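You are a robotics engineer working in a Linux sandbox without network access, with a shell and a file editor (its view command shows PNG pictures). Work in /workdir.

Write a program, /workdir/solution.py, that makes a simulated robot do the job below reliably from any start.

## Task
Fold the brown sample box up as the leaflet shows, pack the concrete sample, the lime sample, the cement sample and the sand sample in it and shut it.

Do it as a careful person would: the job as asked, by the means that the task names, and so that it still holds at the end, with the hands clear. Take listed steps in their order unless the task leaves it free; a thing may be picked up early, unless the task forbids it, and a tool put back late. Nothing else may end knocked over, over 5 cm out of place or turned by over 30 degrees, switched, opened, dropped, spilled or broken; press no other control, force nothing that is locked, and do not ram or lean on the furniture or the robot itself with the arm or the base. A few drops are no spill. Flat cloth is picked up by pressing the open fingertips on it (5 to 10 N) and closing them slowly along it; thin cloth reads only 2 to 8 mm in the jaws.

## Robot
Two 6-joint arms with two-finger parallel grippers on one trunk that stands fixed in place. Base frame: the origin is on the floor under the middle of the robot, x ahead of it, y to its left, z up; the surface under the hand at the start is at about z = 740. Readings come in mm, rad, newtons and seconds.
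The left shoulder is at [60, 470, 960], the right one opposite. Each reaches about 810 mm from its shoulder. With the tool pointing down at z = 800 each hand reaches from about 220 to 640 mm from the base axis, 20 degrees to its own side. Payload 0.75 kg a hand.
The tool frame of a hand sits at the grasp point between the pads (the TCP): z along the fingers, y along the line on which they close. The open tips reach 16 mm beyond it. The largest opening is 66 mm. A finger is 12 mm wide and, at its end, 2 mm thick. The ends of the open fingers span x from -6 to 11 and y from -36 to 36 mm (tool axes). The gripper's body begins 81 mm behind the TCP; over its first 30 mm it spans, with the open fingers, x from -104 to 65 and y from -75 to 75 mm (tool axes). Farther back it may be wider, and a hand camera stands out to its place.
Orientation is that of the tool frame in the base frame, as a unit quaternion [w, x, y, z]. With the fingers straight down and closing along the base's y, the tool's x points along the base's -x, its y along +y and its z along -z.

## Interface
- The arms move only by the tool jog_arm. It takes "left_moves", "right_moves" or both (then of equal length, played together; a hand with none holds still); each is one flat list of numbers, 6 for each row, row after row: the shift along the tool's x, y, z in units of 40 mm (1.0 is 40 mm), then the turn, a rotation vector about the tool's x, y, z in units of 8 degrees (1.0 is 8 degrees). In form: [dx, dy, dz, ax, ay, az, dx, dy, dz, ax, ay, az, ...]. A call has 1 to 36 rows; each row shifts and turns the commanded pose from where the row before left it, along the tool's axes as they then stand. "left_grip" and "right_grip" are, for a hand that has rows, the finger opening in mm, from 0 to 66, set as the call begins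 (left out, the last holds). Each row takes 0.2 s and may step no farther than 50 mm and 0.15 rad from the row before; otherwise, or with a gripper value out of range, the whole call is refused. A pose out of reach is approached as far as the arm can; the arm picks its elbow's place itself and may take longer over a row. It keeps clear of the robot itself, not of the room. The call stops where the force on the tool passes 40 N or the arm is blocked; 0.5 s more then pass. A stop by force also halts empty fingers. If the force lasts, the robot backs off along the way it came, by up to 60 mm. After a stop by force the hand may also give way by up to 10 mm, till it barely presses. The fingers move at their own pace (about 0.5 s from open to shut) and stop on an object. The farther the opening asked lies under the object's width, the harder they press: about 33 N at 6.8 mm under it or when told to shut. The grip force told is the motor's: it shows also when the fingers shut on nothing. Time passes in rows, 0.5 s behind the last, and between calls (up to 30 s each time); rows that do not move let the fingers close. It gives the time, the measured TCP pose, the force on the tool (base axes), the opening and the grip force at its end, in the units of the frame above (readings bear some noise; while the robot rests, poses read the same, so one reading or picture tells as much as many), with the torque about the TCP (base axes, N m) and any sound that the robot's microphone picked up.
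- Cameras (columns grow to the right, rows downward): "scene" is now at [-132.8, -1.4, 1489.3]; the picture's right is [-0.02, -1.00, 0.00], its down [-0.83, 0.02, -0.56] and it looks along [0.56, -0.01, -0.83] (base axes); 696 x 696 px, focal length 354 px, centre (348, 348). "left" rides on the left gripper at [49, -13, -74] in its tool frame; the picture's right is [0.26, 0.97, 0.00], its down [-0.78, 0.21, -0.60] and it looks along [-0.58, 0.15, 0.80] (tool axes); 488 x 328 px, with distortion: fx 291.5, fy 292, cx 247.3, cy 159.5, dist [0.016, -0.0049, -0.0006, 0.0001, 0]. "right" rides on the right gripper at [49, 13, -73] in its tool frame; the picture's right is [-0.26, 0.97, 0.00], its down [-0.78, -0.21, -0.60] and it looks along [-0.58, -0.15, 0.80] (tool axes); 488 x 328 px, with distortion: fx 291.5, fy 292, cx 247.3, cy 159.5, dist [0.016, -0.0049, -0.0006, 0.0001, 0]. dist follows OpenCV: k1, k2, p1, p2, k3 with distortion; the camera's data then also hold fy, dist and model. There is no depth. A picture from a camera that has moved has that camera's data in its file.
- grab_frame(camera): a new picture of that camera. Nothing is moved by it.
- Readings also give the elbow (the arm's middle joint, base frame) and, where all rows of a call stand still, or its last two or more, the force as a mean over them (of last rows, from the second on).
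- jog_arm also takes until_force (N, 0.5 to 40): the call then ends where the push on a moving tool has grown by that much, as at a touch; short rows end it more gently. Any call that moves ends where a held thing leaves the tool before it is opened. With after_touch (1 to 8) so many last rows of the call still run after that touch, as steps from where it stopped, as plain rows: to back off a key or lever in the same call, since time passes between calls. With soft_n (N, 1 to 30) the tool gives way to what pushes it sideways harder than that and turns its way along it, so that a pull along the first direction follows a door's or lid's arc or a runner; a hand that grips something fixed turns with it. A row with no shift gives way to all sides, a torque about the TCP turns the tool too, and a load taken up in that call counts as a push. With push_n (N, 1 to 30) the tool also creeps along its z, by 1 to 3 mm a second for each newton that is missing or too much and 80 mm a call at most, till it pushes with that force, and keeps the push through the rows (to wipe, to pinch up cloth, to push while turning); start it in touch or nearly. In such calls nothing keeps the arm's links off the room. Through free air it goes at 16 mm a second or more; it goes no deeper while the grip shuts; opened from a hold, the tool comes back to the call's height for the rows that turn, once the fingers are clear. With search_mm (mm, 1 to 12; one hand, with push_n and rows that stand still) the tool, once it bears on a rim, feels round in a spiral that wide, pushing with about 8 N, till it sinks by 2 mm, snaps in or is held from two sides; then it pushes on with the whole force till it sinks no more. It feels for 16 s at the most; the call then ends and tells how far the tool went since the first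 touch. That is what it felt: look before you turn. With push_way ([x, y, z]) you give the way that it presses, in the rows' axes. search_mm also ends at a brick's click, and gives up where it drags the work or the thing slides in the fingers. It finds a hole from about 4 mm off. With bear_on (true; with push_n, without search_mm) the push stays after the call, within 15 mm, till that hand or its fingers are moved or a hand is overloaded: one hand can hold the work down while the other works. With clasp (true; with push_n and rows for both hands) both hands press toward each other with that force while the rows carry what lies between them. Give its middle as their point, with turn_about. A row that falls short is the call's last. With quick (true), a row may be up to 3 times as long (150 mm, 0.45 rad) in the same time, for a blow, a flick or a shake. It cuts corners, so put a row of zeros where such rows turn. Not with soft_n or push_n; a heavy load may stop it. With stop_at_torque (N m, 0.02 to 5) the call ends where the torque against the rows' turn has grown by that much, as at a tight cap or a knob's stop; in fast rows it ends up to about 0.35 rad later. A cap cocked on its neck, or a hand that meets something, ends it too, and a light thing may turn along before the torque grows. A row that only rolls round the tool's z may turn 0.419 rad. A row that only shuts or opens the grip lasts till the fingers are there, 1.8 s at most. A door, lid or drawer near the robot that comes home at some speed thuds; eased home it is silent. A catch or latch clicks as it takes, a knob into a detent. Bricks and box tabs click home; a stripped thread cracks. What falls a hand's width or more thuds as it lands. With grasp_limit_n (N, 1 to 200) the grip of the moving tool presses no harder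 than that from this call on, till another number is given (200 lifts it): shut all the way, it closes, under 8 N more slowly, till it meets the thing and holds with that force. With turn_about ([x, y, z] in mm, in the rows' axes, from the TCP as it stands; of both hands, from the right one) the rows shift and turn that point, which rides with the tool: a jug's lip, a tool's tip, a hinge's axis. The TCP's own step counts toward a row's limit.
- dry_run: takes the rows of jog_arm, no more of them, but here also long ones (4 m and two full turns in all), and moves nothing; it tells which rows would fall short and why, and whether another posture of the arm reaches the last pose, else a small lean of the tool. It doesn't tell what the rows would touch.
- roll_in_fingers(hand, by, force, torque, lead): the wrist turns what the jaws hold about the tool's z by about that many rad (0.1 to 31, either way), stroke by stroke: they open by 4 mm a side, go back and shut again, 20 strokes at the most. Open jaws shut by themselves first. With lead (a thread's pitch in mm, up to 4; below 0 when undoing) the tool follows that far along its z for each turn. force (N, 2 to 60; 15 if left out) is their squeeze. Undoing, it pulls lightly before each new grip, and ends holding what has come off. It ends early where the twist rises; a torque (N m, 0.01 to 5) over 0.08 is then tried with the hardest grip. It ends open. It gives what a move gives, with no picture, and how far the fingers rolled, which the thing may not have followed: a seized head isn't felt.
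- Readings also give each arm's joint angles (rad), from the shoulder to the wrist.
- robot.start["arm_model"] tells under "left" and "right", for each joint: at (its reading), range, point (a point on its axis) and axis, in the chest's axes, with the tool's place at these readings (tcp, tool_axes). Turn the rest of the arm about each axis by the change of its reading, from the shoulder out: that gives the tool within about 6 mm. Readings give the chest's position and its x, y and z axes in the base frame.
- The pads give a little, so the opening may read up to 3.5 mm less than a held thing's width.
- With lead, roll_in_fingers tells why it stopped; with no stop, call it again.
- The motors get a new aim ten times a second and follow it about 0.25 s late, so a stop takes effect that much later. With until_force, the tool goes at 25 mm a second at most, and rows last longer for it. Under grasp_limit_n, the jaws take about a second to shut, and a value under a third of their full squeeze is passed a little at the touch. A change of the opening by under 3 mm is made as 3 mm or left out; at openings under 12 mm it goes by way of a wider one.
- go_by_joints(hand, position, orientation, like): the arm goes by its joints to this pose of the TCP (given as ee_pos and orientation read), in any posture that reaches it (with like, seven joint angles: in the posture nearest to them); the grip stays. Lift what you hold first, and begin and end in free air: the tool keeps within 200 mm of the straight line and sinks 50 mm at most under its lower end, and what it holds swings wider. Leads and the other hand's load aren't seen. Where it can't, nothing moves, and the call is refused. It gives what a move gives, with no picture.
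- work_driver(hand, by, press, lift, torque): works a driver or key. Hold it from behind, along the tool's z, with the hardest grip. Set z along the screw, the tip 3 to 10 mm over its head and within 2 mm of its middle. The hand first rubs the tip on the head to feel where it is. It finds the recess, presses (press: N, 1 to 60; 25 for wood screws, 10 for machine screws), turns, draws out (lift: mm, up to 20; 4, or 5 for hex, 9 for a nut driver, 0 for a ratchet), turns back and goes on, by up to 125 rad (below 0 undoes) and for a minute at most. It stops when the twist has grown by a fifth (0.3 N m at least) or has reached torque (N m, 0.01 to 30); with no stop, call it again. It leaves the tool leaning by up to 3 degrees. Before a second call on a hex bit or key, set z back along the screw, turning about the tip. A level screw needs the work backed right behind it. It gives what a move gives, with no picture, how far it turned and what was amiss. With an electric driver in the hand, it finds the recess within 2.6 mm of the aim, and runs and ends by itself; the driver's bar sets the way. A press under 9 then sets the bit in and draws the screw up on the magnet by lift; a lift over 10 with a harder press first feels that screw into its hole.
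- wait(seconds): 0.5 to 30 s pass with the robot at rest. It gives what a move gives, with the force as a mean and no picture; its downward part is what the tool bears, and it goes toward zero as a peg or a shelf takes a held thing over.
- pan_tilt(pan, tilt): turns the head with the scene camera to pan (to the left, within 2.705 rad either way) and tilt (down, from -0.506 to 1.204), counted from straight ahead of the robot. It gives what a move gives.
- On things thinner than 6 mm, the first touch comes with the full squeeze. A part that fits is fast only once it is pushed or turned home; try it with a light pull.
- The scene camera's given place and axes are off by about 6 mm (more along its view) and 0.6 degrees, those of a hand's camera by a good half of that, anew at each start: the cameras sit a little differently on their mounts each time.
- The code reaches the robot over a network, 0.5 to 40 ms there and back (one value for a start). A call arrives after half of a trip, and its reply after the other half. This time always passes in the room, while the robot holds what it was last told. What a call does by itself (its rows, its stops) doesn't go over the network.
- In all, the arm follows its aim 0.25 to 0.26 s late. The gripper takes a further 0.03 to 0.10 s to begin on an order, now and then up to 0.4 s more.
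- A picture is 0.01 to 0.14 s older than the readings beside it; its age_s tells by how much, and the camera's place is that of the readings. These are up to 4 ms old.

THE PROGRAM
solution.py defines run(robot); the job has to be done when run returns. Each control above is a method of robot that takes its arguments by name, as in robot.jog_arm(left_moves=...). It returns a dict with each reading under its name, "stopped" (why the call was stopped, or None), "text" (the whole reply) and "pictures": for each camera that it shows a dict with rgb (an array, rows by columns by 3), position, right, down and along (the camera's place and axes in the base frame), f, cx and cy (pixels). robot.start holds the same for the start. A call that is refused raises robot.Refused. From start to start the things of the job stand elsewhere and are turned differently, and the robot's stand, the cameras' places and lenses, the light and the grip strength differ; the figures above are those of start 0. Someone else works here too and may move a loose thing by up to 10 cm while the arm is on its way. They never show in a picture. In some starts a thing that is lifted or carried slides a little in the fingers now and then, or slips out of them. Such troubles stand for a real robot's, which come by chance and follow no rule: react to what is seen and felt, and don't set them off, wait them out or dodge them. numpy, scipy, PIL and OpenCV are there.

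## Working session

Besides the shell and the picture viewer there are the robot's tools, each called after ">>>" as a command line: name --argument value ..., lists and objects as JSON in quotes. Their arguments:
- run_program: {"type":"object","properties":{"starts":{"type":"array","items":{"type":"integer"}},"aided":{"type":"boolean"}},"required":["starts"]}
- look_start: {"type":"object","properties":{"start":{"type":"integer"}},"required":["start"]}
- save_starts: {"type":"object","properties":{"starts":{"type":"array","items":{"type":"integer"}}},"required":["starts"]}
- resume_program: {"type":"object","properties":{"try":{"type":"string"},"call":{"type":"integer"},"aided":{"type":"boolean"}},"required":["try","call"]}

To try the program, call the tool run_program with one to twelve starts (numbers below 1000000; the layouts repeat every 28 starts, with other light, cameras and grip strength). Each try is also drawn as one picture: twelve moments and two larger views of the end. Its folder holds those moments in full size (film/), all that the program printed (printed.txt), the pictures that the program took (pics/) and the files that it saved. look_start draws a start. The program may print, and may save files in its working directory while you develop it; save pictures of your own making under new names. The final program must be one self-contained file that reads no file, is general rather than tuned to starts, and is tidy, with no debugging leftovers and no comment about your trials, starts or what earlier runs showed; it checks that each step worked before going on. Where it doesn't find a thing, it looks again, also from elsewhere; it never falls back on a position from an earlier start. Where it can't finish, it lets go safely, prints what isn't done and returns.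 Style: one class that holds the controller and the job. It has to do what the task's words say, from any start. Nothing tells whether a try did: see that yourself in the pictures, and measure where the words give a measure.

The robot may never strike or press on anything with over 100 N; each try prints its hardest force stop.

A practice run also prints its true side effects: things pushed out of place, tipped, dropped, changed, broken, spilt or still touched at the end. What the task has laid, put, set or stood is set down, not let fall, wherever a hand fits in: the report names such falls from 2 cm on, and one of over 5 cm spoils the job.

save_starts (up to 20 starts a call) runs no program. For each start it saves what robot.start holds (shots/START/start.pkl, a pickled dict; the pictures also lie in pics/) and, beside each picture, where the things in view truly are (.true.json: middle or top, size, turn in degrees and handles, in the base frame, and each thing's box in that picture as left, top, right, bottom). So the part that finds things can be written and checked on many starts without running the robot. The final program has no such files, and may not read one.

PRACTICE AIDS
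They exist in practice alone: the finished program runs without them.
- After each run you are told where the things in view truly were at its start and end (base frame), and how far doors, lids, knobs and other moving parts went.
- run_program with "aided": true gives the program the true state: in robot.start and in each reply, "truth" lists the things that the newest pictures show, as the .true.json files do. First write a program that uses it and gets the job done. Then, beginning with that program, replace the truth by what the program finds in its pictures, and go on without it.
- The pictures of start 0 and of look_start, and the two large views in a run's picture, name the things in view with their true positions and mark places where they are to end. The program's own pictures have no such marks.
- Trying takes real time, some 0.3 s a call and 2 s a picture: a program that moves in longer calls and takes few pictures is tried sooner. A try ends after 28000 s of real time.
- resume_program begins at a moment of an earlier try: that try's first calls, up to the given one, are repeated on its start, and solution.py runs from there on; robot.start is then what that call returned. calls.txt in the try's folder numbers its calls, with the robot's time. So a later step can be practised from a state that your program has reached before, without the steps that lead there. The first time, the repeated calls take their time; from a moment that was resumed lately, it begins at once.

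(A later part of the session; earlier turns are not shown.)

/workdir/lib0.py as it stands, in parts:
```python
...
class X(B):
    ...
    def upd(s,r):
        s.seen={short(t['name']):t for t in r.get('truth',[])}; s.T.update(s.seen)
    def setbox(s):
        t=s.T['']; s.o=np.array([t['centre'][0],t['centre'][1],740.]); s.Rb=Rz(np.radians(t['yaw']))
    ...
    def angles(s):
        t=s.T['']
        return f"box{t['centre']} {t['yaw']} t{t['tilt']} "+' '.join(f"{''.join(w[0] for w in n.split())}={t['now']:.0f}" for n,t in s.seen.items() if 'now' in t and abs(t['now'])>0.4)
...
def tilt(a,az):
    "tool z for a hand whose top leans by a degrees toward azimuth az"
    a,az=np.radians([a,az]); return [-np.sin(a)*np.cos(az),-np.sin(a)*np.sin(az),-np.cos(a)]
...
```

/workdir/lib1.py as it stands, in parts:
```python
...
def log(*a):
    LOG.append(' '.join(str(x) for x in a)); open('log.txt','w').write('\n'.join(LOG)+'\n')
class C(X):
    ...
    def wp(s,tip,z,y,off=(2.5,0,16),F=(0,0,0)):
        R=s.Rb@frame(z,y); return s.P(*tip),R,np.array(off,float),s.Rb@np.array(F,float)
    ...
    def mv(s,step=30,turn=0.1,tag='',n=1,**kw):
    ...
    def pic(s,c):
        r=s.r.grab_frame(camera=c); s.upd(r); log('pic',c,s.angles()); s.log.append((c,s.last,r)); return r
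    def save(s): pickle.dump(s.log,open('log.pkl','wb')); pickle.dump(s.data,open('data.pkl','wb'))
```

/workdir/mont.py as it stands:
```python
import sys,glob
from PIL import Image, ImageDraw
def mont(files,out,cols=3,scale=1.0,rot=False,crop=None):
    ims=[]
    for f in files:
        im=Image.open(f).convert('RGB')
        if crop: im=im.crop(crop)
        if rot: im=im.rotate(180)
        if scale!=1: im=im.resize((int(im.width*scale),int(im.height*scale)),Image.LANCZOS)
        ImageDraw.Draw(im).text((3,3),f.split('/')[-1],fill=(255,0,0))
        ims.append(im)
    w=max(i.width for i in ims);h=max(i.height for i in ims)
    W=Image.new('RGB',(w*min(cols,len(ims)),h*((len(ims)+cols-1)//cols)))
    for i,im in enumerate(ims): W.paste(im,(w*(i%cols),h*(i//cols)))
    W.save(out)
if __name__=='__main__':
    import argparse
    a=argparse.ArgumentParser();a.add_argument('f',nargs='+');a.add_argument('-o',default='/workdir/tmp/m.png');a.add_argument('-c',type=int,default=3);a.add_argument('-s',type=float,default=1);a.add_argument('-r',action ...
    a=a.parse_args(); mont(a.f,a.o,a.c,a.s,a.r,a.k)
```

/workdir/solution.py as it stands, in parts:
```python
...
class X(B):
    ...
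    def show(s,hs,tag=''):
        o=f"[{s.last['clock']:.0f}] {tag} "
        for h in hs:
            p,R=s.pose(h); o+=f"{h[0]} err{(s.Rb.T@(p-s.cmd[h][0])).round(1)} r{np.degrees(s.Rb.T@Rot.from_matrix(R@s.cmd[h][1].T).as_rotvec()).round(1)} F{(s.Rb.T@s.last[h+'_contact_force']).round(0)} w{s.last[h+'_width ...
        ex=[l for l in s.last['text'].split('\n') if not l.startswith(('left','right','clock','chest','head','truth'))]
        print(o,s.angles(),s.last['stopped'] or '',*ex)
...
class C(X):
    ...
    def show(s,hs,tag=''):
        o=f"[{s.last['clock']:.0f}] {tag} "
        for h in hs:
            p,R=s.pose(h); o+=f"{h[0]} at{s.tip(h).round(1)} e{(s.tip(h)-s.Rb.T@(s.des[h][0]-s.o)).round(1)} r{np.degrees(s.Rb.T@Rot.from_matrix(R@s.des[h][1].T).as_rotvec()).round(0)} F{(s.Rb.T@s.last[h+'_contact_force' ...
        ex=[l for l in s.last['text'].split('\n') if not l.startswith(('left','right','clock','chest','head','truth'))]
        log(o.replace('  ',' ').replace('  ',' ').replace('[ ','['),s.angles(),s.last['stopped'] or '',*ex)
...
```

```bash
cd /workdir; ls runs/003_start0/pics runs/004_start0/pics runs/005_start0/pics | head -70; ls pics tmp/things; python3 -c "
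import json
d=json.load(open('shots/0/pics/000_scene.true.json'))
for t in d['things']: print(t)
" | cut -c1-300
```

```text
runs/003_start0/pics:
000_left.json
000_left.png
000_right.json
000_right.png
000_scene.json
000_scene.png
002_scene.json
002_scene.png
004_left.json
004_left.png
006_left.json
006_left.png
009_left.json
009_left.png
011_left.json
011_left.png
013_left.json
013_left.png
016_left.json
016_left.png
018_left.json
018_left.png
020_left.json
020_left.png
022_left.json
022_left.png
025_left.json
025_left.png

runs/004_start0/pics:
000_left.json
000_left.png
000_right.json
000_right.png
000_scene.json
000_scene.png
002_left.json
002_left.png
005_left.json
005_left.png
006_left.json
006_left.png
007_left.json
007_left.png
009_right.json
009_right.png
012_right.json
012_right.png
013_right.json
013_right.png
014_right.json
014_right.png
018_right.json
018_right.png
020_right.json
020_right.png
022_right.json
022_right.png
024_right.json
024_right.png
028_left.json
028_left.png
030_left.json
030_left.png
033_left.json
033_left.png
035_left.json
035_left.png
039_left.json
pics:
{'name': 'brown sample box', 'centre': [389.0, -81.0, 741.0], 'size': [183.0, 143.0, 3.0], 'yaw': -6.0, 'tilt': 0, 'foot_top_z': [740.0, 743.0], 'box': [341, 310, 400, 373]}
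{'name': 'concrete sample', 'centre': [363.0, -315.0, 754.0], 'size': [70.0, 40.0, 28.0], 'yaw': 24.0, 'tilt': 0, 'foot_top_z': [740.0, 768.0], 'box': [451, 328, 483, 360]}
{'name': 'brown sample box inside', 'top': [390.0, -79.0, 743.0], 'size': [156.0, 106.0], 'yaw': -6.0}
{'name': 'lime sample', 'centre': [431.0, 248.0, 756.0], 'size': [47.0, 47.0, 32.0], 'yaw': 72.0, 'tilt': 0, 'foot_top_z': [740.0, 772.0], 'box': [234, 314, 255, 335]}
{'name': 'cement sample', 'centre': [579.0, -413.0, 756.0], 'size': [47.0, 47.0, 32.0], 'yaw': -174.0, 'tilt': 0, 'foot_top_z': [740.0, 772.0], 'box': [476, 271, 495, 290]}
{'name': 'sand sample', 'centre': [308.0, 218.0, 756.0], 'size': [47.0, 47.0, 32.0], 'yaw': -118.0, 'tilt': 0, 'foot_top_z': [740.0, 772.0], 'box': [238, 354, 261, 377]}
{'name': 'brown sample box back wall', 'centre': [399.0, 12.0, 741.0], 'moves': 'turns', 'axis': [1.0, -0.1, 0.0], 'pivot': [397.0, -10.0, 741.0], 'now': -0.0, 'shut_open': [90.0, 0.0], 'box': [323, 309, 347, 368]}
{'name': 'brown sample box lid', 'centre': [407.0, 100.0, 741.0], 'moves': 'turns', 'axis': [1.0, -0.1, 0.0], 'pivot': [401.0, 33.0, 741.0], 'now': 0.0, 'shut_open': [90.0, 0.0], 'box': [270, 307, 331, 366]}
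{'name': 'brown sample box left back ear', 'centre': [286.0, 23.0, 741.0], 'handles': [[297.0, 40.0, 741.0]], 'moves': 'turns', 'axis': [1.0, -0.1, 0.0], 'pivot': [283.0, -2.0, 741.0], 'now': 0.0, 'shut_open': [90.0, 0.0], 'box': [321, 368, 343, 383]}
{'name': 'brown sample box left lid wing', 'centre': [305.0, 113.0, 741.0], 'handles': [[295.0, 123.0, 741.0]], 'moves': 'turns', 'axis': [0.1, 1.0, 0.0], 'pivot': [321.0, 108.0, 741.0], 'now': 0.0, 'shut_open': [90.0, 0.0], 'box': [273, 362, 321, 377]}
{'name': 'brown sample box inner wall', 'centre': [375.0, -223.0, 741.0], 'handles': [[374.0, -236.0, 741.0]], 'moves': 'turns', 'axis': [-1.0, 0.1, 0.0], 'pivot': [377.0, -202.0, 741.0], 'now': 0.0, 'shut_open': [90.0, 0.0], 'box': [419, 315, 439, 373]}
{'name': 'brown sample box wall top', 'centre': [378.0, -198.0, 741.0], 'moves': 'turns', 'axis': [-1.0, 0.1, 0.0], 'pivot': [378.0, -195.0, 741.0], 'now': -0.0, 'shut_open': [90.0, 0.0], 'box': [416, 315, 421, 373]}
{'name': 'brown sample box front wall', 'centre': [380.0, -174.0, 741.0], 'moves': 'turns', 'axis': [-1.0, 0.1, 0.0], 'pivot': [382.0, -152.0, 741.0], 'now': -0.0, 'shut_open': [90.0, 0.0], 'box': [400, 313, 419, 374]}
{'name': 'brown sample box left front ear', 'centre': [268.0, -164.0, 741.0], 'handles': [[274.0, -186.0, 741.0]], 'moves': 'turns', 'axis': [-1.0, 0.1, 0.0], 'pivot': [270.0, -137.0, 741.0], 'now': -0.0, 'shut_open': [90.0, 0.0], 'box': [399, 373, 423, 389]}
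{'name': 'brown sample box left side', 'centre': [277.0, -70.0, 741.0], 'moves': 'turns', 'axis': [0.1, 1.0, 0.0], 'pivot': [298.0, -72.0, 741.0], 'now': 0.0, 'shut_open': [90.0, 0.0], 'box': [341, 368, 400, 388]}
{'name': 'brown sample box lid flap', 'centre': [416.0, 183.0, 741.0], 'handles': [[417.0, 192.0, 741.0]], 'moves': 'turns', 'axis': [1.0, -0.1, 0.0], 'pivot': [414.0, 166.0, 741.0], 'now': 0.0, 'shut_open': [90.0, 0.0], 'box': [258, 309, 282, 360]}ls: cannot access 'tmp/things': No such file or directory
```

```bash
cd /workdir; python3 mont.py runs/003_start0/pics/00{4,6}_left.png runs/003_start0/pics/009_left.png runs/003_start0/pics/011_left.png -c 2 -s 1.5; tail -n 30 runs/003_start0/solution.py | cut -c1-200
```

```text
    def go(s,step=30,**kw):
        tg={h:kw.pop(h) for h in('left','right') if h in kw}
        n=1
        for h,(p,R) in tg.items():
            p0,R0=s.cmd[h]
            n=max(n,int(np.ceil(np.linalg.norm(p-p0)/step)),int(np.ceil(Rot.from_matrix(R0.T@R).magnitude()/0.12)))
        for h,(p,R) in tg.items():
            p0,R0=s.cmd[h]; rv=Rot.from_matrix(R0.T@R).as_rotvec()/n; d=(np.array(p)-p0)/n
            rows=[];Rc=R0
            for i in range(n):
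                rows+=list(Rc.T@d/40)+list(np.degrees(rv)/8); Rc=Rc@Rot.from_rotvec(rv).as_matrix()
            kw[h+'_moves']=[float(x) for x in rows]; s.cmd[h]=(np.array(p,float),R)
        s.last=s.r.jog_arm(**kw)
        for h in tg:
            p,R=s.pose(h); print(h,'cmd',s.cmd[h][0].round(1),'err',(p-s.cmd[h][0]).round(1),np.degrees(Rot.from_matrix(R@s.cmd[h][1].T).as_rotvec()).round(1),s.last[h+'_contact_force'],s.last['stoppe
        return s.last
def run(robot):
    b=B(robot)
    print(dir(robot))
    D=frame([0,0,-1],[0,1,0])
    r=b.go(left=(np.array([350,400,1000.]),D),right=(np.array([350,-400,1000.]),D))
    print(r['text']); print(r.keys())
    r=robot.grab_frame(camera='scene'); print(r['text'],r.keys()); print(r.get('truth'))
    # look at leaflet
    for p in ([520,0,1000.],[600,60,1000.],[600,-60,1000.],[600,-60,920.],[600,60,920.]):
        b.go(left=(np.array(p),frame([0.6,-0.15,-0.8],[0,1,0])))
        robot.grab_frame(camera='left')
    for p in ([400,0,950.],[400,-100,900.],[400,-200,850.],[400,120,850.],[330,-170,830.]):
        b.go(left=(np.array(p),frame([-0.4,-0.15,-0.8],[0,1,0])))
        robot.grab_frame(camera='left')
```

View /workdir/tmp/m.png

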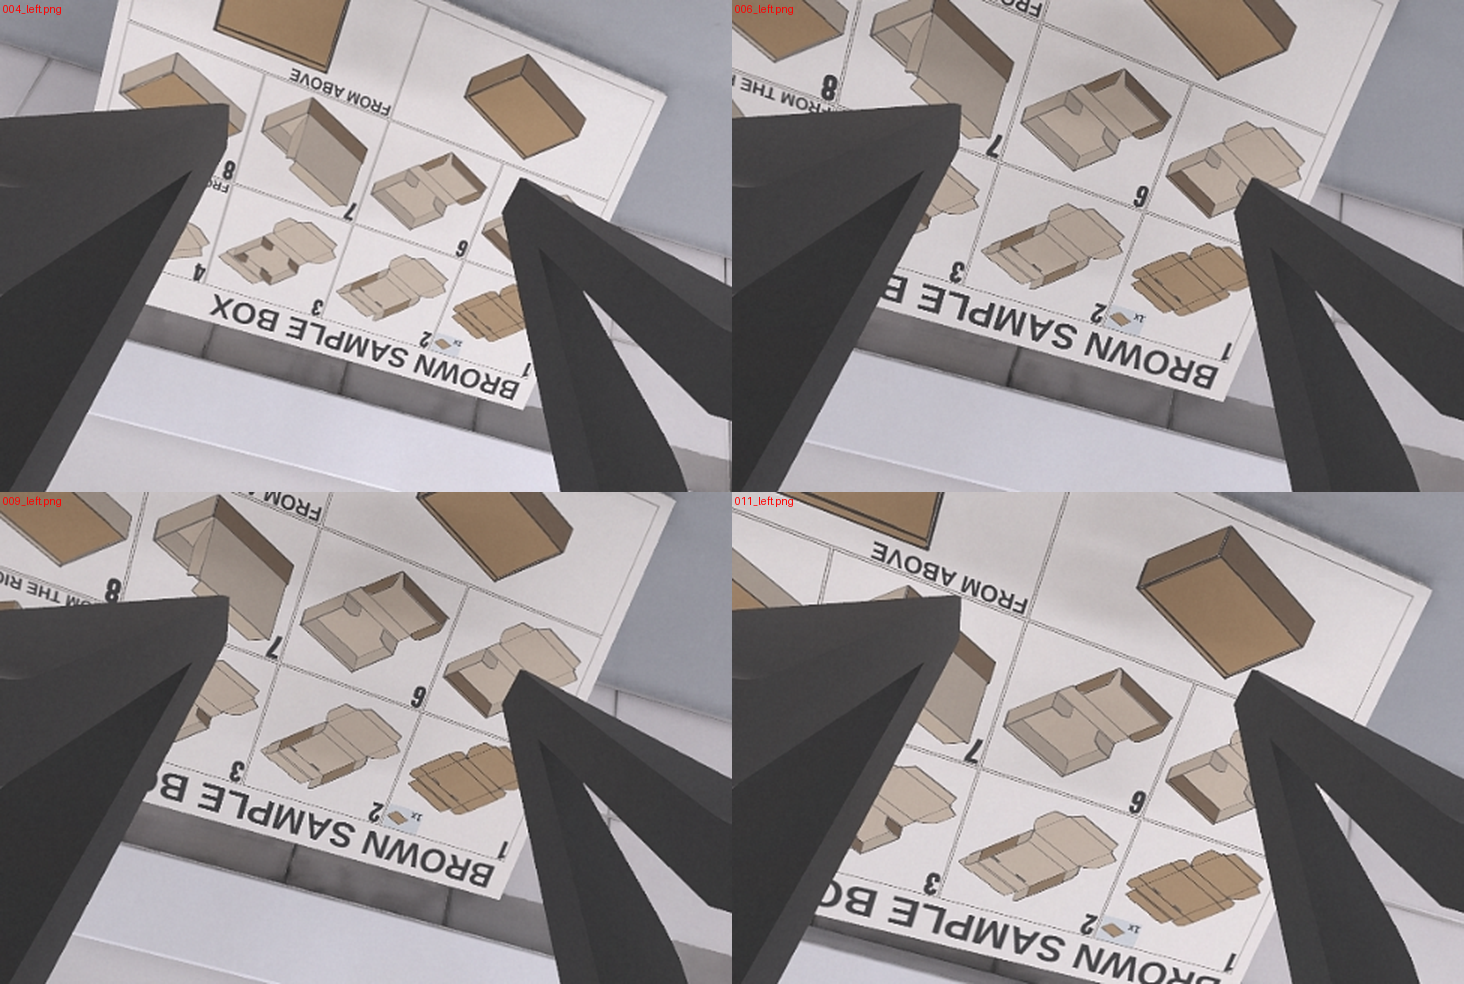

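```bash
cd /workdir; cat lib0.py lib1.py > solution.py; cat >> solution.py <<'E'
def run(robot):
    b=C(robot)
    H=lambda z,f=0,fu=0:b.wp((50,10,z),tilt(42,100),[1,0,0],F=(fu,0,-f))
    F=lambda u,z,f=(0,0,0),t=15:b.wp((u,10,z),tilt(t,180),[-1,0,0],(2.5,33,16),f)
    b.mv(left=H(120),left_grip=0,right=F(-147,120))
    b.mv(left=H(30));b.mv(left=H(8),step=8)
    b.mv(left=H(7,22))
    b.setbox()
    b.mv(right=[F(-143,10),F(-143,-1)],step=10)
    b.mv(right=F(-143,-1,(0,0,-4)))
    b.mv(right=F(-135,-1,(6,0,-4)),left=H(7,22,-3),step=2)
    b.mv(right=F(-135,-1,(6,0,0)))
    for aa in ((0,5,10),(15,20),(25,30),(35,40,45)):
        L=[]
        for a in aa:
            c,sn=np.cos(np.radians(a)),np.sin(np.radians(a)); r=6; t=2
            L.append(F(-91.5-43.5*c,43.5*sn-1,(r*c+sn*t,0,-r*sn+c*t)))
        b.mv(right=L,step=2,tag=f'a{a}')
    b.mv(right=F(-145,25),left=H(7,15,0),tag='rel'); b.pic('right'); b.setbox()
    def A(a,r=32,f=1):
        c,sn=np.cos(np.radians(a)),np.sin(np.radians(a))
        return F(-91.5-r*c-2*sn,r*sn-2*c+1,(sn*f,0,c*f))
    b.mv(right=[F(-145,4),F(-125,4)],step=5)
    cur=15
    for top in (45,60,75,90,90,105,120,135,150,165,175):
        b.mv(right=[A(a) for a in np.arange(cur,top+1,15)],step=8,tag=f'top{top}')
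        cur=max(15,top-75)
        b.mv(right=[A(a,f=0) for a in np.arange(top-15,cur-1,-15)],step=8,tag=f'back{cur}')
    b.last=robot.wait(seconds=20); b.upd(b.last); log('wait',b.angles())
    b.pic('right'); b.pic('scene')
    b.save()
E
```

```text
(no output)
```

>>> run_program --starts '[0]' --aided true

```text
start 0: the program ran to its end; ended at 99 s after 40 calls; force stops 0; side effects: parcel is still touched; parcel left side is still touched; picture: runs/011_start0/film.png
truly, at the start (base frame, mm): brown sample box middle [389.0, -81.0, 741.0], turned -6.0 degrees; concrete sample middle [363.0, -315.0, 754.0], turned 24.0 degrees; brown sample box inside top [390.0, -79.0, 743.0], turned -6.0 degrees; lime sample middle [431.0, 248.0, 756.0], turned 72.0 degrees; cement sample middle [579.0, -413.0, 756.0], turned -174.0 degrees; sand sample middle [308.0, 218.0, 756.0], turned -118.0 degrees; brown sample box back wall middle [399.0, 12.0, 741.0], turned to -0.0 degrees (shut 90.0, open 0.0); brown sample box lid middle [407.0, 100.0, 741.0], turned to 0.0 degrees (shut 90.0, open 0.0); brown sample box left back ear middle [286.0, 23.0, 741.0], turned to 0.0 degrees (shut 90.0, open 0.0); brown sample box left lid wing middle [305.0, 113.0, 741.0], turned to 0.0 degrees (shut 90.0, open 0.0); brown sample box inner wall middle [375.0, -223.0, 741.0], turned to 0.0 degrees (shut 90.0, open 0.0); brown sample box wall top middle [378.0, -198.0, 741.0], turned to -0.0 degrees (shut 90.0, open 0.0); brown sample box front wall middle [380.0, -174.0, 741.0], turned to -0.0 degrees (shut 90.0, open 0.0); brown sample box left front ear middle [268.0, -164.0, 741.0], turned to -0.0 degrees (shut 90.0, open 0.0); brown sample box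 left side middle [277.0, -70.0, 741.0], turned to 0.0 degrees (shut 90.0, open 0.0); brown sample box lid flap middle [416.0, 183.0, 741.0], turned to 0.0 degrees (shut 90.0, open 0.0)
truly, at the end (base frame, mm): brown sample box middle [391.0, -74.0, 741.0], turned -6.0 degrees; concrete sample middle [363.0, -315.0, 754.0], turned 24.0 degrees; brown sample box inside top [391.0, -73.0, 743.0], turned -6.0 degrees; lime sample middle [431.0, 248.0, 756.0], turned 72.0 degrees; cement sample middle [579.0, -413.0, 756.0], turned -174.0 degrees; sand sample middle [308.0, 218.0, 756.0], turned -118.0 degrees; brown sample box left side middle [302.0, -65.0, 763.0], turned to 96.4 degrees (shut 90.0, open 0.0); brown sample box right side middle [503.0, -86.0, 742.0], turned to 0.2 degrees (shut 90.0, open 0.0); brown sample box back wall middle [400.0, 18.0, 741.0], turned to 0.1 degrees (shut 90.0, open 0.0); brown sample box right back ear middle [512.0, 6.0, 742.0], turned to 0.1 degrees (shut 90.0, open 0.0); brown sample box left back ear middle [308.0, 27.0, 763.0], turned to -6.4 degrees (shut 90.0, open 0.0); brown sample box left front ear middle [289.0, -160.0, 763.0], turned to -6.4 degrees (shut 90.0, open 0.0); brown sample box front wall middle [381.0, -167.0, 742.0], turned to 0.0 degrees (shut 90.0, open 0.0); brown sample box right front ear middle [493.0, -181.0, 742.0], turned to 0.0 degrees (shut 90.0, open 0.0); brown sample box wall top middle [379.0, -192.0, 742.0], turned to -0.0 degrees (shut 90.0, open 0.0); brown sample box inner wall middle [376.0, -216.0, 742.0], turned to -0.0 degrees (shut 90.0, open 0.0)
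truly, parts that move: brown sample box back wall turns from 90 (shut) to 0 (open) degrees: -0 at the start, -0 to 0.2 on the way, 0.1 at the end; brown sample box lid turns from 90 (shut) to 0 (open) degrees: 0 at the start, -0.1 to 0 on the way, -0.1 at the end; brown sample box left back ear turns from 90 (shut) to 0 (open) degrees: 0 at the start, -17.6 to 0.1 on the way, -6.4 at the end; brown sample box left lid wing turns from 90 (shut) to 0 (open) degrees: 0 at the start, 0 to 0 on the way, 0 at the end; brown sample box inner wall turns from 90 (shut) to 0 (open) degrees: 0 at the start, 0 to 0 on the way, -0 at the end; brown sample box wall top turns from 90 (shut) to 0 (open) degrees: -0 at the start, -0 to -0 on the way, -0 at the end; brown sample box front wall turns from 90 (shut) to 0 (open) degrees: -0 at the start, -0 to -0 on the way, 0 at the end; brown sample box left front ear turns from 90 (shut) to 0 (open) degrees: -0 at the start, -17.7 to -0 on the way, -6.4 at the end
```

```bash
cd /workdir; cat $(ls -d runs/* | tail -1)/log.txt | tail -n 32 | sed 's/\.0//g'
```

```text
[16] a10 r at[-136. 10.2 1.4] e[-1.7 0.2 -5.1] r[-2. -2. 3.] F[-16. 1. -5.] w66.1  box[389, -77, 741] -5 t0 ls=2 
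[18] a20 r at[-135.1 10.4 8.5] e[-2.7 0.4 -5.3] r[-2. -3. 4.] F[-14. 2. -6.] w66.1  box[389, -77, 741] -5 t0 ls=12 
[19] a30 r at[-133.2 10.7 15.8] e[-4. 0.7 -5. ] r[-2. -3. 4.] F[-14. 1. -5.] w66.1  box[389, -77, 741] -5 t0 ls=22 
[21] a45 r at[-124.6 10.8 29. ] e[-2.3 0.8 -0.8] r[-1. -3. 4.] F[-15. -2. 2.] w66.1  box[389, -77, 741] -5 t0 ls=43 
[22] rel l at[50. 13.5 7.5] e[0. 3.5 0.5] r[3. -3. -3.] F[4. -4. 20.] w0 r at[-142.7 8.8 21.4] e[2.3 -1.2 -3.6] r[-1. -1. 0.] F[3. 8. -4.] w66.1  box[389, -77, 741] -5 t0 ls=17 
pic right box[389, -77, 741] -5 t0 ls=17
[24] r at[-131.3 10.5 2. ] e[-6.3 0.5 -2. ] r[-0. 0. 1.] F[-4. -7. 2.] w66.1  box[389, -77, 741] -5 t0 ls=18 
[26] top45 r at[-123.3 10.8 16.2] e[-7.7 0.8 -6. ] r[-1. 0. 1.] F[-3. 1. -6.] w66.1  box[389, -77, 741] -5 t0 ls=40 
[27] back15 r at[-129.8 10.9 5. ] e[-6.9 0.9 -2.3] r[-1. 0. 1.] F[-2. 1. 3.] w66.1  box[389, -77, 741] -5 t0 ls=23 
[29] top60 r at[-118.6 10.5 20.8] e[-9.4 0.5 -6.9] r[-1. -0. 2.] F[-5. -0. -6.] w66.1  box[389, -77, 741] -5 t0 ls=48 
[31] back15 r at[-127.9 11.3 4.7] e[-4.9 1.3 -2.7] r[-0. 0. 0.] F[-1. 2. 4.] w66.1  box[389, -77, 741] -5 t0 ls=27 
[33] top75 r at[-108.1 10. 24.6] e[-6.4 0. -6.8] r[-1. -0. 1.] F[-5. -1. -5.] w66.1  box[389, -77, 741] -5 t0 ls=64 
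[35] back15 r at[-124.3 10.  5.3] e[-1.4 -0. -2. ] r[-0. -0. 0.] F[-0. 1. 2.] w66.1  box[389, -76, 741] -5 t0 ls=33 
[38] top90 r at[-99.4 8.5 26.5] e[-5.9 -1.5 -6.5] r[-1. -0. 1.] F[-5. -2. -3.] w66.1  box[389, -76, 741] -5 t0 ls=77 
[40] back15 r at[-123.3 9.5 5. ] e[-0.4 -0.5 -2.4] r[-0. -0. 0.] F[-0. 2. 2.] w66.1  box[389, -76, 741] -5 t0 ls=35 
[43] top90 r at[-98.8 7.6 26.4] e[-5.3 -2.4 -6.6] r[-1. -0. 1.] F[-6. -6. -3.] w66.1  box[389, -76, 741] -5 t0 ls=78 
[46] back15 r at[-122.9 9.5 5. ] e[0. -0.5 -2.3] r[-0. -0. 0.] F[-1. 0. 3.] w66.1  box[389, -76, 741] -5 t0 ls=36 
[49] top105 r at[-91. 9.4 29.2] e[-5.8 -0.6 -3.2] r[-1. -0. 1.] F[-8. -8. 3.] w66.1  box[389, -76, 741] -5 t0 ls=94 
[51] back30 r at[-118.  8.1 13.4] e[2.2 -1.9 -1.9] r[-0. -0. -0.] F[-0. 1. 3.] w66.1  box[389, -76, 741] -5 t0 ls=47 
[54] top120 r at[-81.2 9.8 26.9] e[-3.9 -0.2 -2.9] r[-1. -0. 1.] F[-7. -8. 3.] w66.1  box[389, -76, 741] -5 t0 ls=115 
[57] back45 r at[-112.7 8.6 20. ] e[2.9 -1.4 -2.3] r[-1. -0. -0.] F[0. -0. 2.] w66.1  box[389, -76, 741] -5 t0 ls=57 
[60] top135 r at[-73.5 10.3 23.2] e[-3.2 0.3 -1.8] r[-1. -0. 1.] F[-8. -8. 5.] w66.1  box[389, -76, 741] -5 t0 ls=131 
[63] back60 r at[-106.1 7.6 23.3] e[3.1 -2.4 -4.4] r[-1. -0. -0.] F[3. 8. -3.] w66.1  box[389, -76, 741] -5 t0 ls=67 
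[66] top150 r at[-71.2 13.9 21.1] e[-6.5 3.9 2.4] r[-0. -0. 2.] F[-9. -7. 10.] w66.1  box[390, -76, 741] -6 t0 ls=137 lbe=-3 lfe=-3 
[68] back75 r at[-99.5 7.9 27.3] e[2.2 -2.1 -4.1] r[-1. -0. -0.] F[4. 8. -4.] w66.1  box[390, -76, 741] -6 t0 ls=77 lbe=-1 lfe=-1 
[71] top165 r at[-69.7 14.7 18.5] e[-8.6 4.7 7.3] r[-1. -0. 2.] F[-9. -11. 18.] w66.1  box[390, -75, 741] -6 t0 ls=142 lbe=-14 lfe=-14 
[74] back90 r at[-93. 8.5 28. ] e[0.5 -1.5 -5. ] r[-1. -0. -0.] F[3. 8. -4.] w66.1  box[390, -75, 741] -6 t0 ls=90 lbe=-5 lfe=-5 
[77] top175 r at[-68.9 13.7 17.8] e[-7.8 3.7 6.5] r[-1. -0. 2.] F[-12. -13. 20.] w66.1  box[390, -75, 741] -6 t0 ls=143 lbe=-18 lfe=-18 
[79] back100 r at[-88.7 7.8 28.1] e[-0.8 -2.2 -4.8] r[-1. 0. -0.] F[2. 8. -4.] w66.1  box[391, -74, 741] -6 t0 ls=98 lbe=-6 lfe=-6 
wait box[391, -74, 741] -6 t0 ls=96 lbe=-6 lfe=-6
pic right box[391, -74, 741] -6 t0 ls=96 lbe=-6 lfe=-6
pic scene box[391, -74, 741] -6 t0 ls=96 lbe=-6 lfe=-6
```

```bash
cd /workdir; python3 - <<'E'
s=open('solution.py').read()
i=s.index("    cur=15")
s=s[:i]+'''    def wait(t):
        b.last=robot.wait(seconds=t); b.upd(b.last); b.show(['right'],f'wait{t}')
    def fold(top,dw,f=1):
        b.mv(right=[A(a) for a in np.arange(15,top-1,15)]+[A(top,f=f)],step=12,tag=f'top{top}')
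        for d in dw: wait(d)
        b.mv(right=[A(a,f=0) for a in np.arange(top-15,59,-15)]+[F(-140,15)],step=12,tag='free')
        wait(3)
        b.mv(right=[F(-135,4)],step=12,tag='free')
    fold(105,[])
    fold(105,[1,30])
    fold(105,[])
    fold(135,[])
    fold(150,[],5)
    fold(150,[],12)
    fold(150,[1,30],12)
    wait(30)
    b.pic('right'); b.pic('scene')
    b.save()
'''
open('solution.py','w').write(s)
E
```

```text
(no output)
```

>>> run_program --starts '[0]' --aided true

```text
start 0: the program ran to its end; ended at 184 s after 50 calls; force stops 0; side effects: parcel is still touched; picture: runs/012_start0/film.png
truly, at the start (base frame, mm): brown sample box middle [389.0, -81.0, 741.0], turned -6.0 degrees; concrete sample middle [363.0, -315.0, 754.0], turned 24.0 degrees; brown sample box inside top [390.0, -79.0, 743.0], turned -6.0 degrees; lime sample middle [431.0, 248.0, 756.0], turned 72.0 degrees; cement sample middle [579.0, -413.0, 756.0], turned -174.0 degrees; sand sample middle [308.0, 218.0, 756.0], turned -118.0 degrees; brown sample box back wall middle [399.0, 12.0, 741.0], turned to -0.0 degrees (shut 90.0, open 0.0); brown sample box lid middle [407.0, 100.0, 741.0], turned to 0.0 degrees (shut 90.0, open 0.0); brown sample box left back ear middle [286.0, 23.0, 741.0], turned to 0.0 degrees (shut 90.0, open 0.0); brown sample box left lid wing middle [305.0, 113.0, 741.0], turned to 0.0 degrees (shut 90.0, open 0.0); brown sample box inner wall middle [375.0, -223.0, 741.0], turned to 0.0 degrees (shut 90.0, open 0.0); brown sample box wall top middle [378.0, -198.0, 741.0], turned to -0.0 degrees (shut 90.0, open 0.0); brown sample box front wall middle [380.0, -174.0, 741.0], turned to -0.0 degrees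 (shut 90.0, open 0.0); brown sample box left front ear middle [268.0, -164.0, 741.0], turned to -0.0 degrees (shut 90.0, open 0.0); brown sample box left side middle [277.0, -70.0, 741.0], turned to 0.0 degrees (shut 90.0, open 0.0); brown sample box lid flap middle [416.0, 183.0, 741.0], turned to 0.0 degrees (shut 90.0, open 0.0)
truly, at the end (base frame, mm): brown sample box middle [396.0, -73.0, 741.0], turned -5.0 degrees; concrete sample middle [363.0, -315.0, 754.0], turned 24.0 degrees; brown sample box inside top [396.0, -71.0, 743.0], turned -5.0 degrees; lime sample middle [431.0, 248.0, 756.0], turned 72.0 degrees; cement sample middle [579.0, -413.0, 756.0], turned -174.0 degrees; sand sample middle [308.0, 218.0, 756.0], turned -118.0 degrees; brown sample box left side middle [306.0, -65.0, 763.0], turned to 92.9 degrees (shut 90.0, open 0.0); brown sample box right side middle [508.0, -82.0, 742.0], turned to 0.2 degrees (shut 90.0, open 0.0); brown sample box left back ear middle [299.0, 24.0, 764.0], turned to -34.4 degrees (shut 90.0, open 0.0); brown sample box back wall middle [404.0, 20.0, 741.0], turned to 0.1 degrees (shut 90.0, open 0.0); brown sample box left front ear middle [282.0, -154.0, 764.0], turned to -34.4 degrees (shut 90.0, open 0.0); brown sample box right back ear middle [516.0, 10.0, 742.0], turned to 0.2 degrees (shut 90.0, open 0.0); brown sample box front wall middle [388.0, -166.0, 742.0], turned to 0.0 degrees (shut 90.0, open 0.0); brown sample box right front ear middle [500.0, -177.0, 742.0], turned to -0.0 degrees (shut 90.0, open 0.0); brown sample box wall top middle [385.0, -190.0, 742.0], turned to -0.0 degrees (shut 90.0, open 0.0); brown sample box lid middle [411.0, 108.0, 742.0], turned to -0.1 degrees (shut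 90.0, open 0.0)
truly, parts that move: brown sample box back wall turns from 90 (shut) to 0 (open) degrees: -0 at the start, -0 to 0.1 on the way, 0.1 at the end; brown sample box lid turns from 90 (shut) to 0 (open) degrees: 0 at the start, -0.1 to 0 on the way, -0.1 at the end; brown sample box left back ear turns from 90 (shut) to 0 (open) degrees: 0 at the start, -62.3 to 0.1 on the way, -34.4 at the end; brown sample box left lid wing turns from 90 (shut) to 0 (open) degrees: 0 at the start, 0 to 0 on the way, 0 at the end; brown sample box inner wall turns from 90 (shut) to 0 (open) degrees: 0 at the start, 0 to 0 on the way, -0 at the end; brown sample box wall top turns from 90 (shut) to 0 (open) degrees: -0 at the start, -0 to -0 on the way, -0 at the end; brown sample box front wall turns from 90 (shut) to 0 (open) degrees: -0 at the start, -0 to -0 on the way, 0 at the end; brown sample box left front ear turns from 90 (shut) to 0 (open) degrees: -0 at the start, -62.3 to -0 on the way, -34.4 at the end
```

```bash
cd /workdir; cat $(ls -d runs/* | tail -1)/log.txt | tail -n 38 | sed 's/\.0//g; s/w66.1//; s/t0//'
```

```text
[22] rel l at[49.3 13.1 7.9] e[-0.7 3.1 0.9] r[3. -3. -4.] F[7. -7. 18.] w0 r at[-142.8 9.8 21.9] e[2.2 -0.2 -3.1] r[-1. -1. 0.] F[2. 7. -4.]   box[389, -77, 741] -5  ls=18 
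pic right box[389, -77, 741] -5  ls=18
[24] r at[-130.7 10.8 1.7] e[-5.7 0.8 -2.3] r[-0. -0. 1.] F[-5. -8. 3.]   box[389, -77, 741] -5  ls=18 
[26] top105 r at[-93.4 10.9 29.8] e[-8.3 0.9 -2.6] r[-1. -0. 1.] F[-8. -8. 2.]   box[389, -77, 741] -6  ls=89 
[28] free r at[-138.8 8.3 10.8] e[1.2 -1.7 -4.2] r[-1. -0. 0.] F[2. 5. -3.]   box[389, -77, 741] -6  ls=43 
[32] wait3 r at[-138.9 8.1 10.9] e[1.1 -1.9 -4.1] r[-1. -0. 0.] F[1. 2. -2.]   box[389, -76, 741] -6  ls=43 
[33] free r at[-133.6 10.5 3. ] e[1.4 0.5 -1. ] r[-0. -0. -0.] F[-2. -5. 2.]   box[389, -76, 741] -6  ls=43 
[35] top105 r at[-91.2 9.3 29.2] e[-6. -0.7 -3.2] r[-1. -0. 2.] F[-8. -9. 2.]   box[389, -76, 741] -6  ls=94 
[36] wait1 r at[-91. 9.4 29.2] e[-5.8 -0.6 -3.2] r[-1. -0. 2.] F[-7. -7. 1.]   box[389, -76, 741] -6  ls=94 
[67] wait30 r at[-88. 10.5 28.9] e[-2.8 0.5 -3.5] r[-1. -0. 1.] F[-4. -3. 2.]   box[390, -76, 741] -6  ls=100 
[69] free r at[-137.7 8.7 11.3] e[2.3 -1.3 -3.7] r[-0. -0. 0.] F[1. 5. -3.]   box[390, -76, 741] -6  ls=58 
[72] wait3 r at[-138.  8.5 11.4] e[2. -1.5 -3.6] r[-0. -0. 0.] F[1. 4. -1.]   box[390, -76, 741] -6  ls=58 
[73] free r at[-133.2 10.5 2.1] e[1.8 0.5 -1.9] r[-0. -0. -0.] F[-2. -6. 3.]   box[390, -76, 741] -6  ls=58 
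[75] top105 r at[-87.9 8.7 29.5] e[-2.7 -1.3 -3. ] r[-1. -0. 1.] F[-7. -8. 2.]   box[390, -76, 741] -6  ls=99 
[77] free r at[-139.1 7.9 9.7] e[0.9 -2.1 -5.3] r[-0. -0. -0.] F[3. 6. -2.]   box[390, -76, 741] -6  ls=58 
[80] wait3 r at[-139.3 7.4 9.7] e[0.7 -2.6 -5.3] r[-0. -0. -0.] F[2. 6. -3.]   box[390, -76, 741] -6  ls=58 
[81] free r at[-134.3 9.8 2.3] e[0.7 -0.2 -1.7] r[-0. -0. -0.] F[-2. -5. 3.]   box[390, -76, 741] -6  ls=58 
[84] top135 r at[-73.4 10. 23.7] e[-3.1 0. -1.4] r[-1. -0. 1.] F[-6. -7. 5.]   box[390, -76, 741] -6  ls=130 
[86] free r at[-138.9 7.4 10.7] e[1.1 -2.6 -4.3] r[-1. -0. -0.] F[2. 6. -2.]   box[390, -76, 741] -6  ls=65 
[90] wait3 r at[-139.  7.3 10.8] e[1. -2.7 -4.2] r[-1. -0. -0.] F[1. 3. -2.]   box[390, -76, 741] -6  ls=65 
[90] free r at[-133.6 10.2 2.8] e[1.4 0.2 -1.2] r[-0. -1. -0.] F[-1. -5. 2.]   box[390, -76, 741] -6  ls=65 
[93] top150 r at[-69.4 11.9 20. ] e[-4.6 1.9 1.3] r[-1. -1. 2.] F[-14. -12. 14.]   box[391, -75, 741] -6  ls=140 lbe=-8 lfe=-8 
[96] free r at[-138.4 8.6 11.3] e[1.6 -1.4 -3.7] r[-1. -0. 0.] F[2. 6. -2.]   box[391, -75, 741] -6  ls=71 lbe=-1 lfe=-1 
[99] wait3 r at[-138.6 8.2 11.2] e[1.4 -1.8 -3.8] r[-1. -0. 0.] F[2. 4. -1.]   box[391, -75, 741] -6  ls=71 lbe=-1 lfe=-1 
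[100] free r at[-134.2 10.4 3.3] e[0.8 0.4 -0.7] r[-0. -0. -0.] F[-2. -6. 2.]   box[391, -75, 741] -6  ls=71 lbe=-1 lfe=-1 
[104] top150 r at[-64. 10.7 18.5] e[0.8 0.7 -0.2] r[-1. -2. 2.] F[-15. -7. 18.]   box[393, -73, 741] -5  ls=145 lbe=-22 lfe=-22 
[107] free r at[-138.4 8.4 11.7] e[1.6 -1.6 -3.3] r[-1. -0. 0.] F[-0. 5. -2.]   box[393, -73, 741] -5  ls=78 lbe=-10 lfe=-10 
[110] wait3 r at[-139.1 7.2 11.4] e[0.9 -2.8 -3.6] r[-1. -0. -0.] F[2. 5. -2.]   box[393, -73, 741] -5  ls=78 lfe=-10 lbe=-10 
[111] free r at[-134.6 10.3 3. ] e[0.4 0.3 -1. ] r[-0. -0. 0.] F[-2. -6. 2.]   box[393, -73, 741] -5  ls=78 lbe=-10 lfe=-10 
[114] top150 r at[-63.4 10.6 17.8] e[1.4 0.6 -0.9] r[-1. -2. 2.] F[-17. -7. 16.]   box[395, -73, 741] -5  ls=146 lbe=-25 lfe=-25 
[116] wait1 r at[-62.1 10.6 16.6] e[2.6 0.6 -2.1] r[-1. -2. 2.] F[-13. -3. 12.]   box[395, -73, 741] -5  ls=149 lbe=-38 lfe=-38 
[146] wait30 r at[-59.3 10.3 14.2] e[5.5 0.3 -4.5] r[-1. -2. 2.] F[-10. 1. 8.]   box[396, -73, 741] -5  ls=156 lbe=-62 lfe=-62 
[149] free r at[-139.1 7.7 10. ] e[0.9 -2.3 -5. ] r[-1. 0. -0.] F[2. 7. -3.]   box[396, -73, 741] -5  ls=93 lfe=-34 lbe=-34 
[153] wait3 r at[-139.2 7.4 10.2] e[0.8 -2.6 -4.8] r[-1. -0. -0.] F[2. 5. -2.]   box[396, -73, 741] -5  ls=93 lfe=-34 lbe=-34 
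[154] free r at[-134.3 10.1 3.5] e[0.7 0.1 -0.5] r[-0. -0. -0.] F[-2. -5. 3.]   box[396, -73, 741] -5  ls=93 lbe=-34 lfe=-34 
[184] wait30 r at[-132.6 11.9 2.5] e[2.4 1.9 -1.5] r[0. -0. -0.] F[-2. 0. 1.]   box[396, -73, 741] -5  ls=93 lbe=-34 lfe=-34 
pic right box[396, -73, 741] -5  ls=93 lbe=-34 lfe=-34
pic scene box[396, -73, 741] -5  ls=93 lbe=-34 lfe=-34
```

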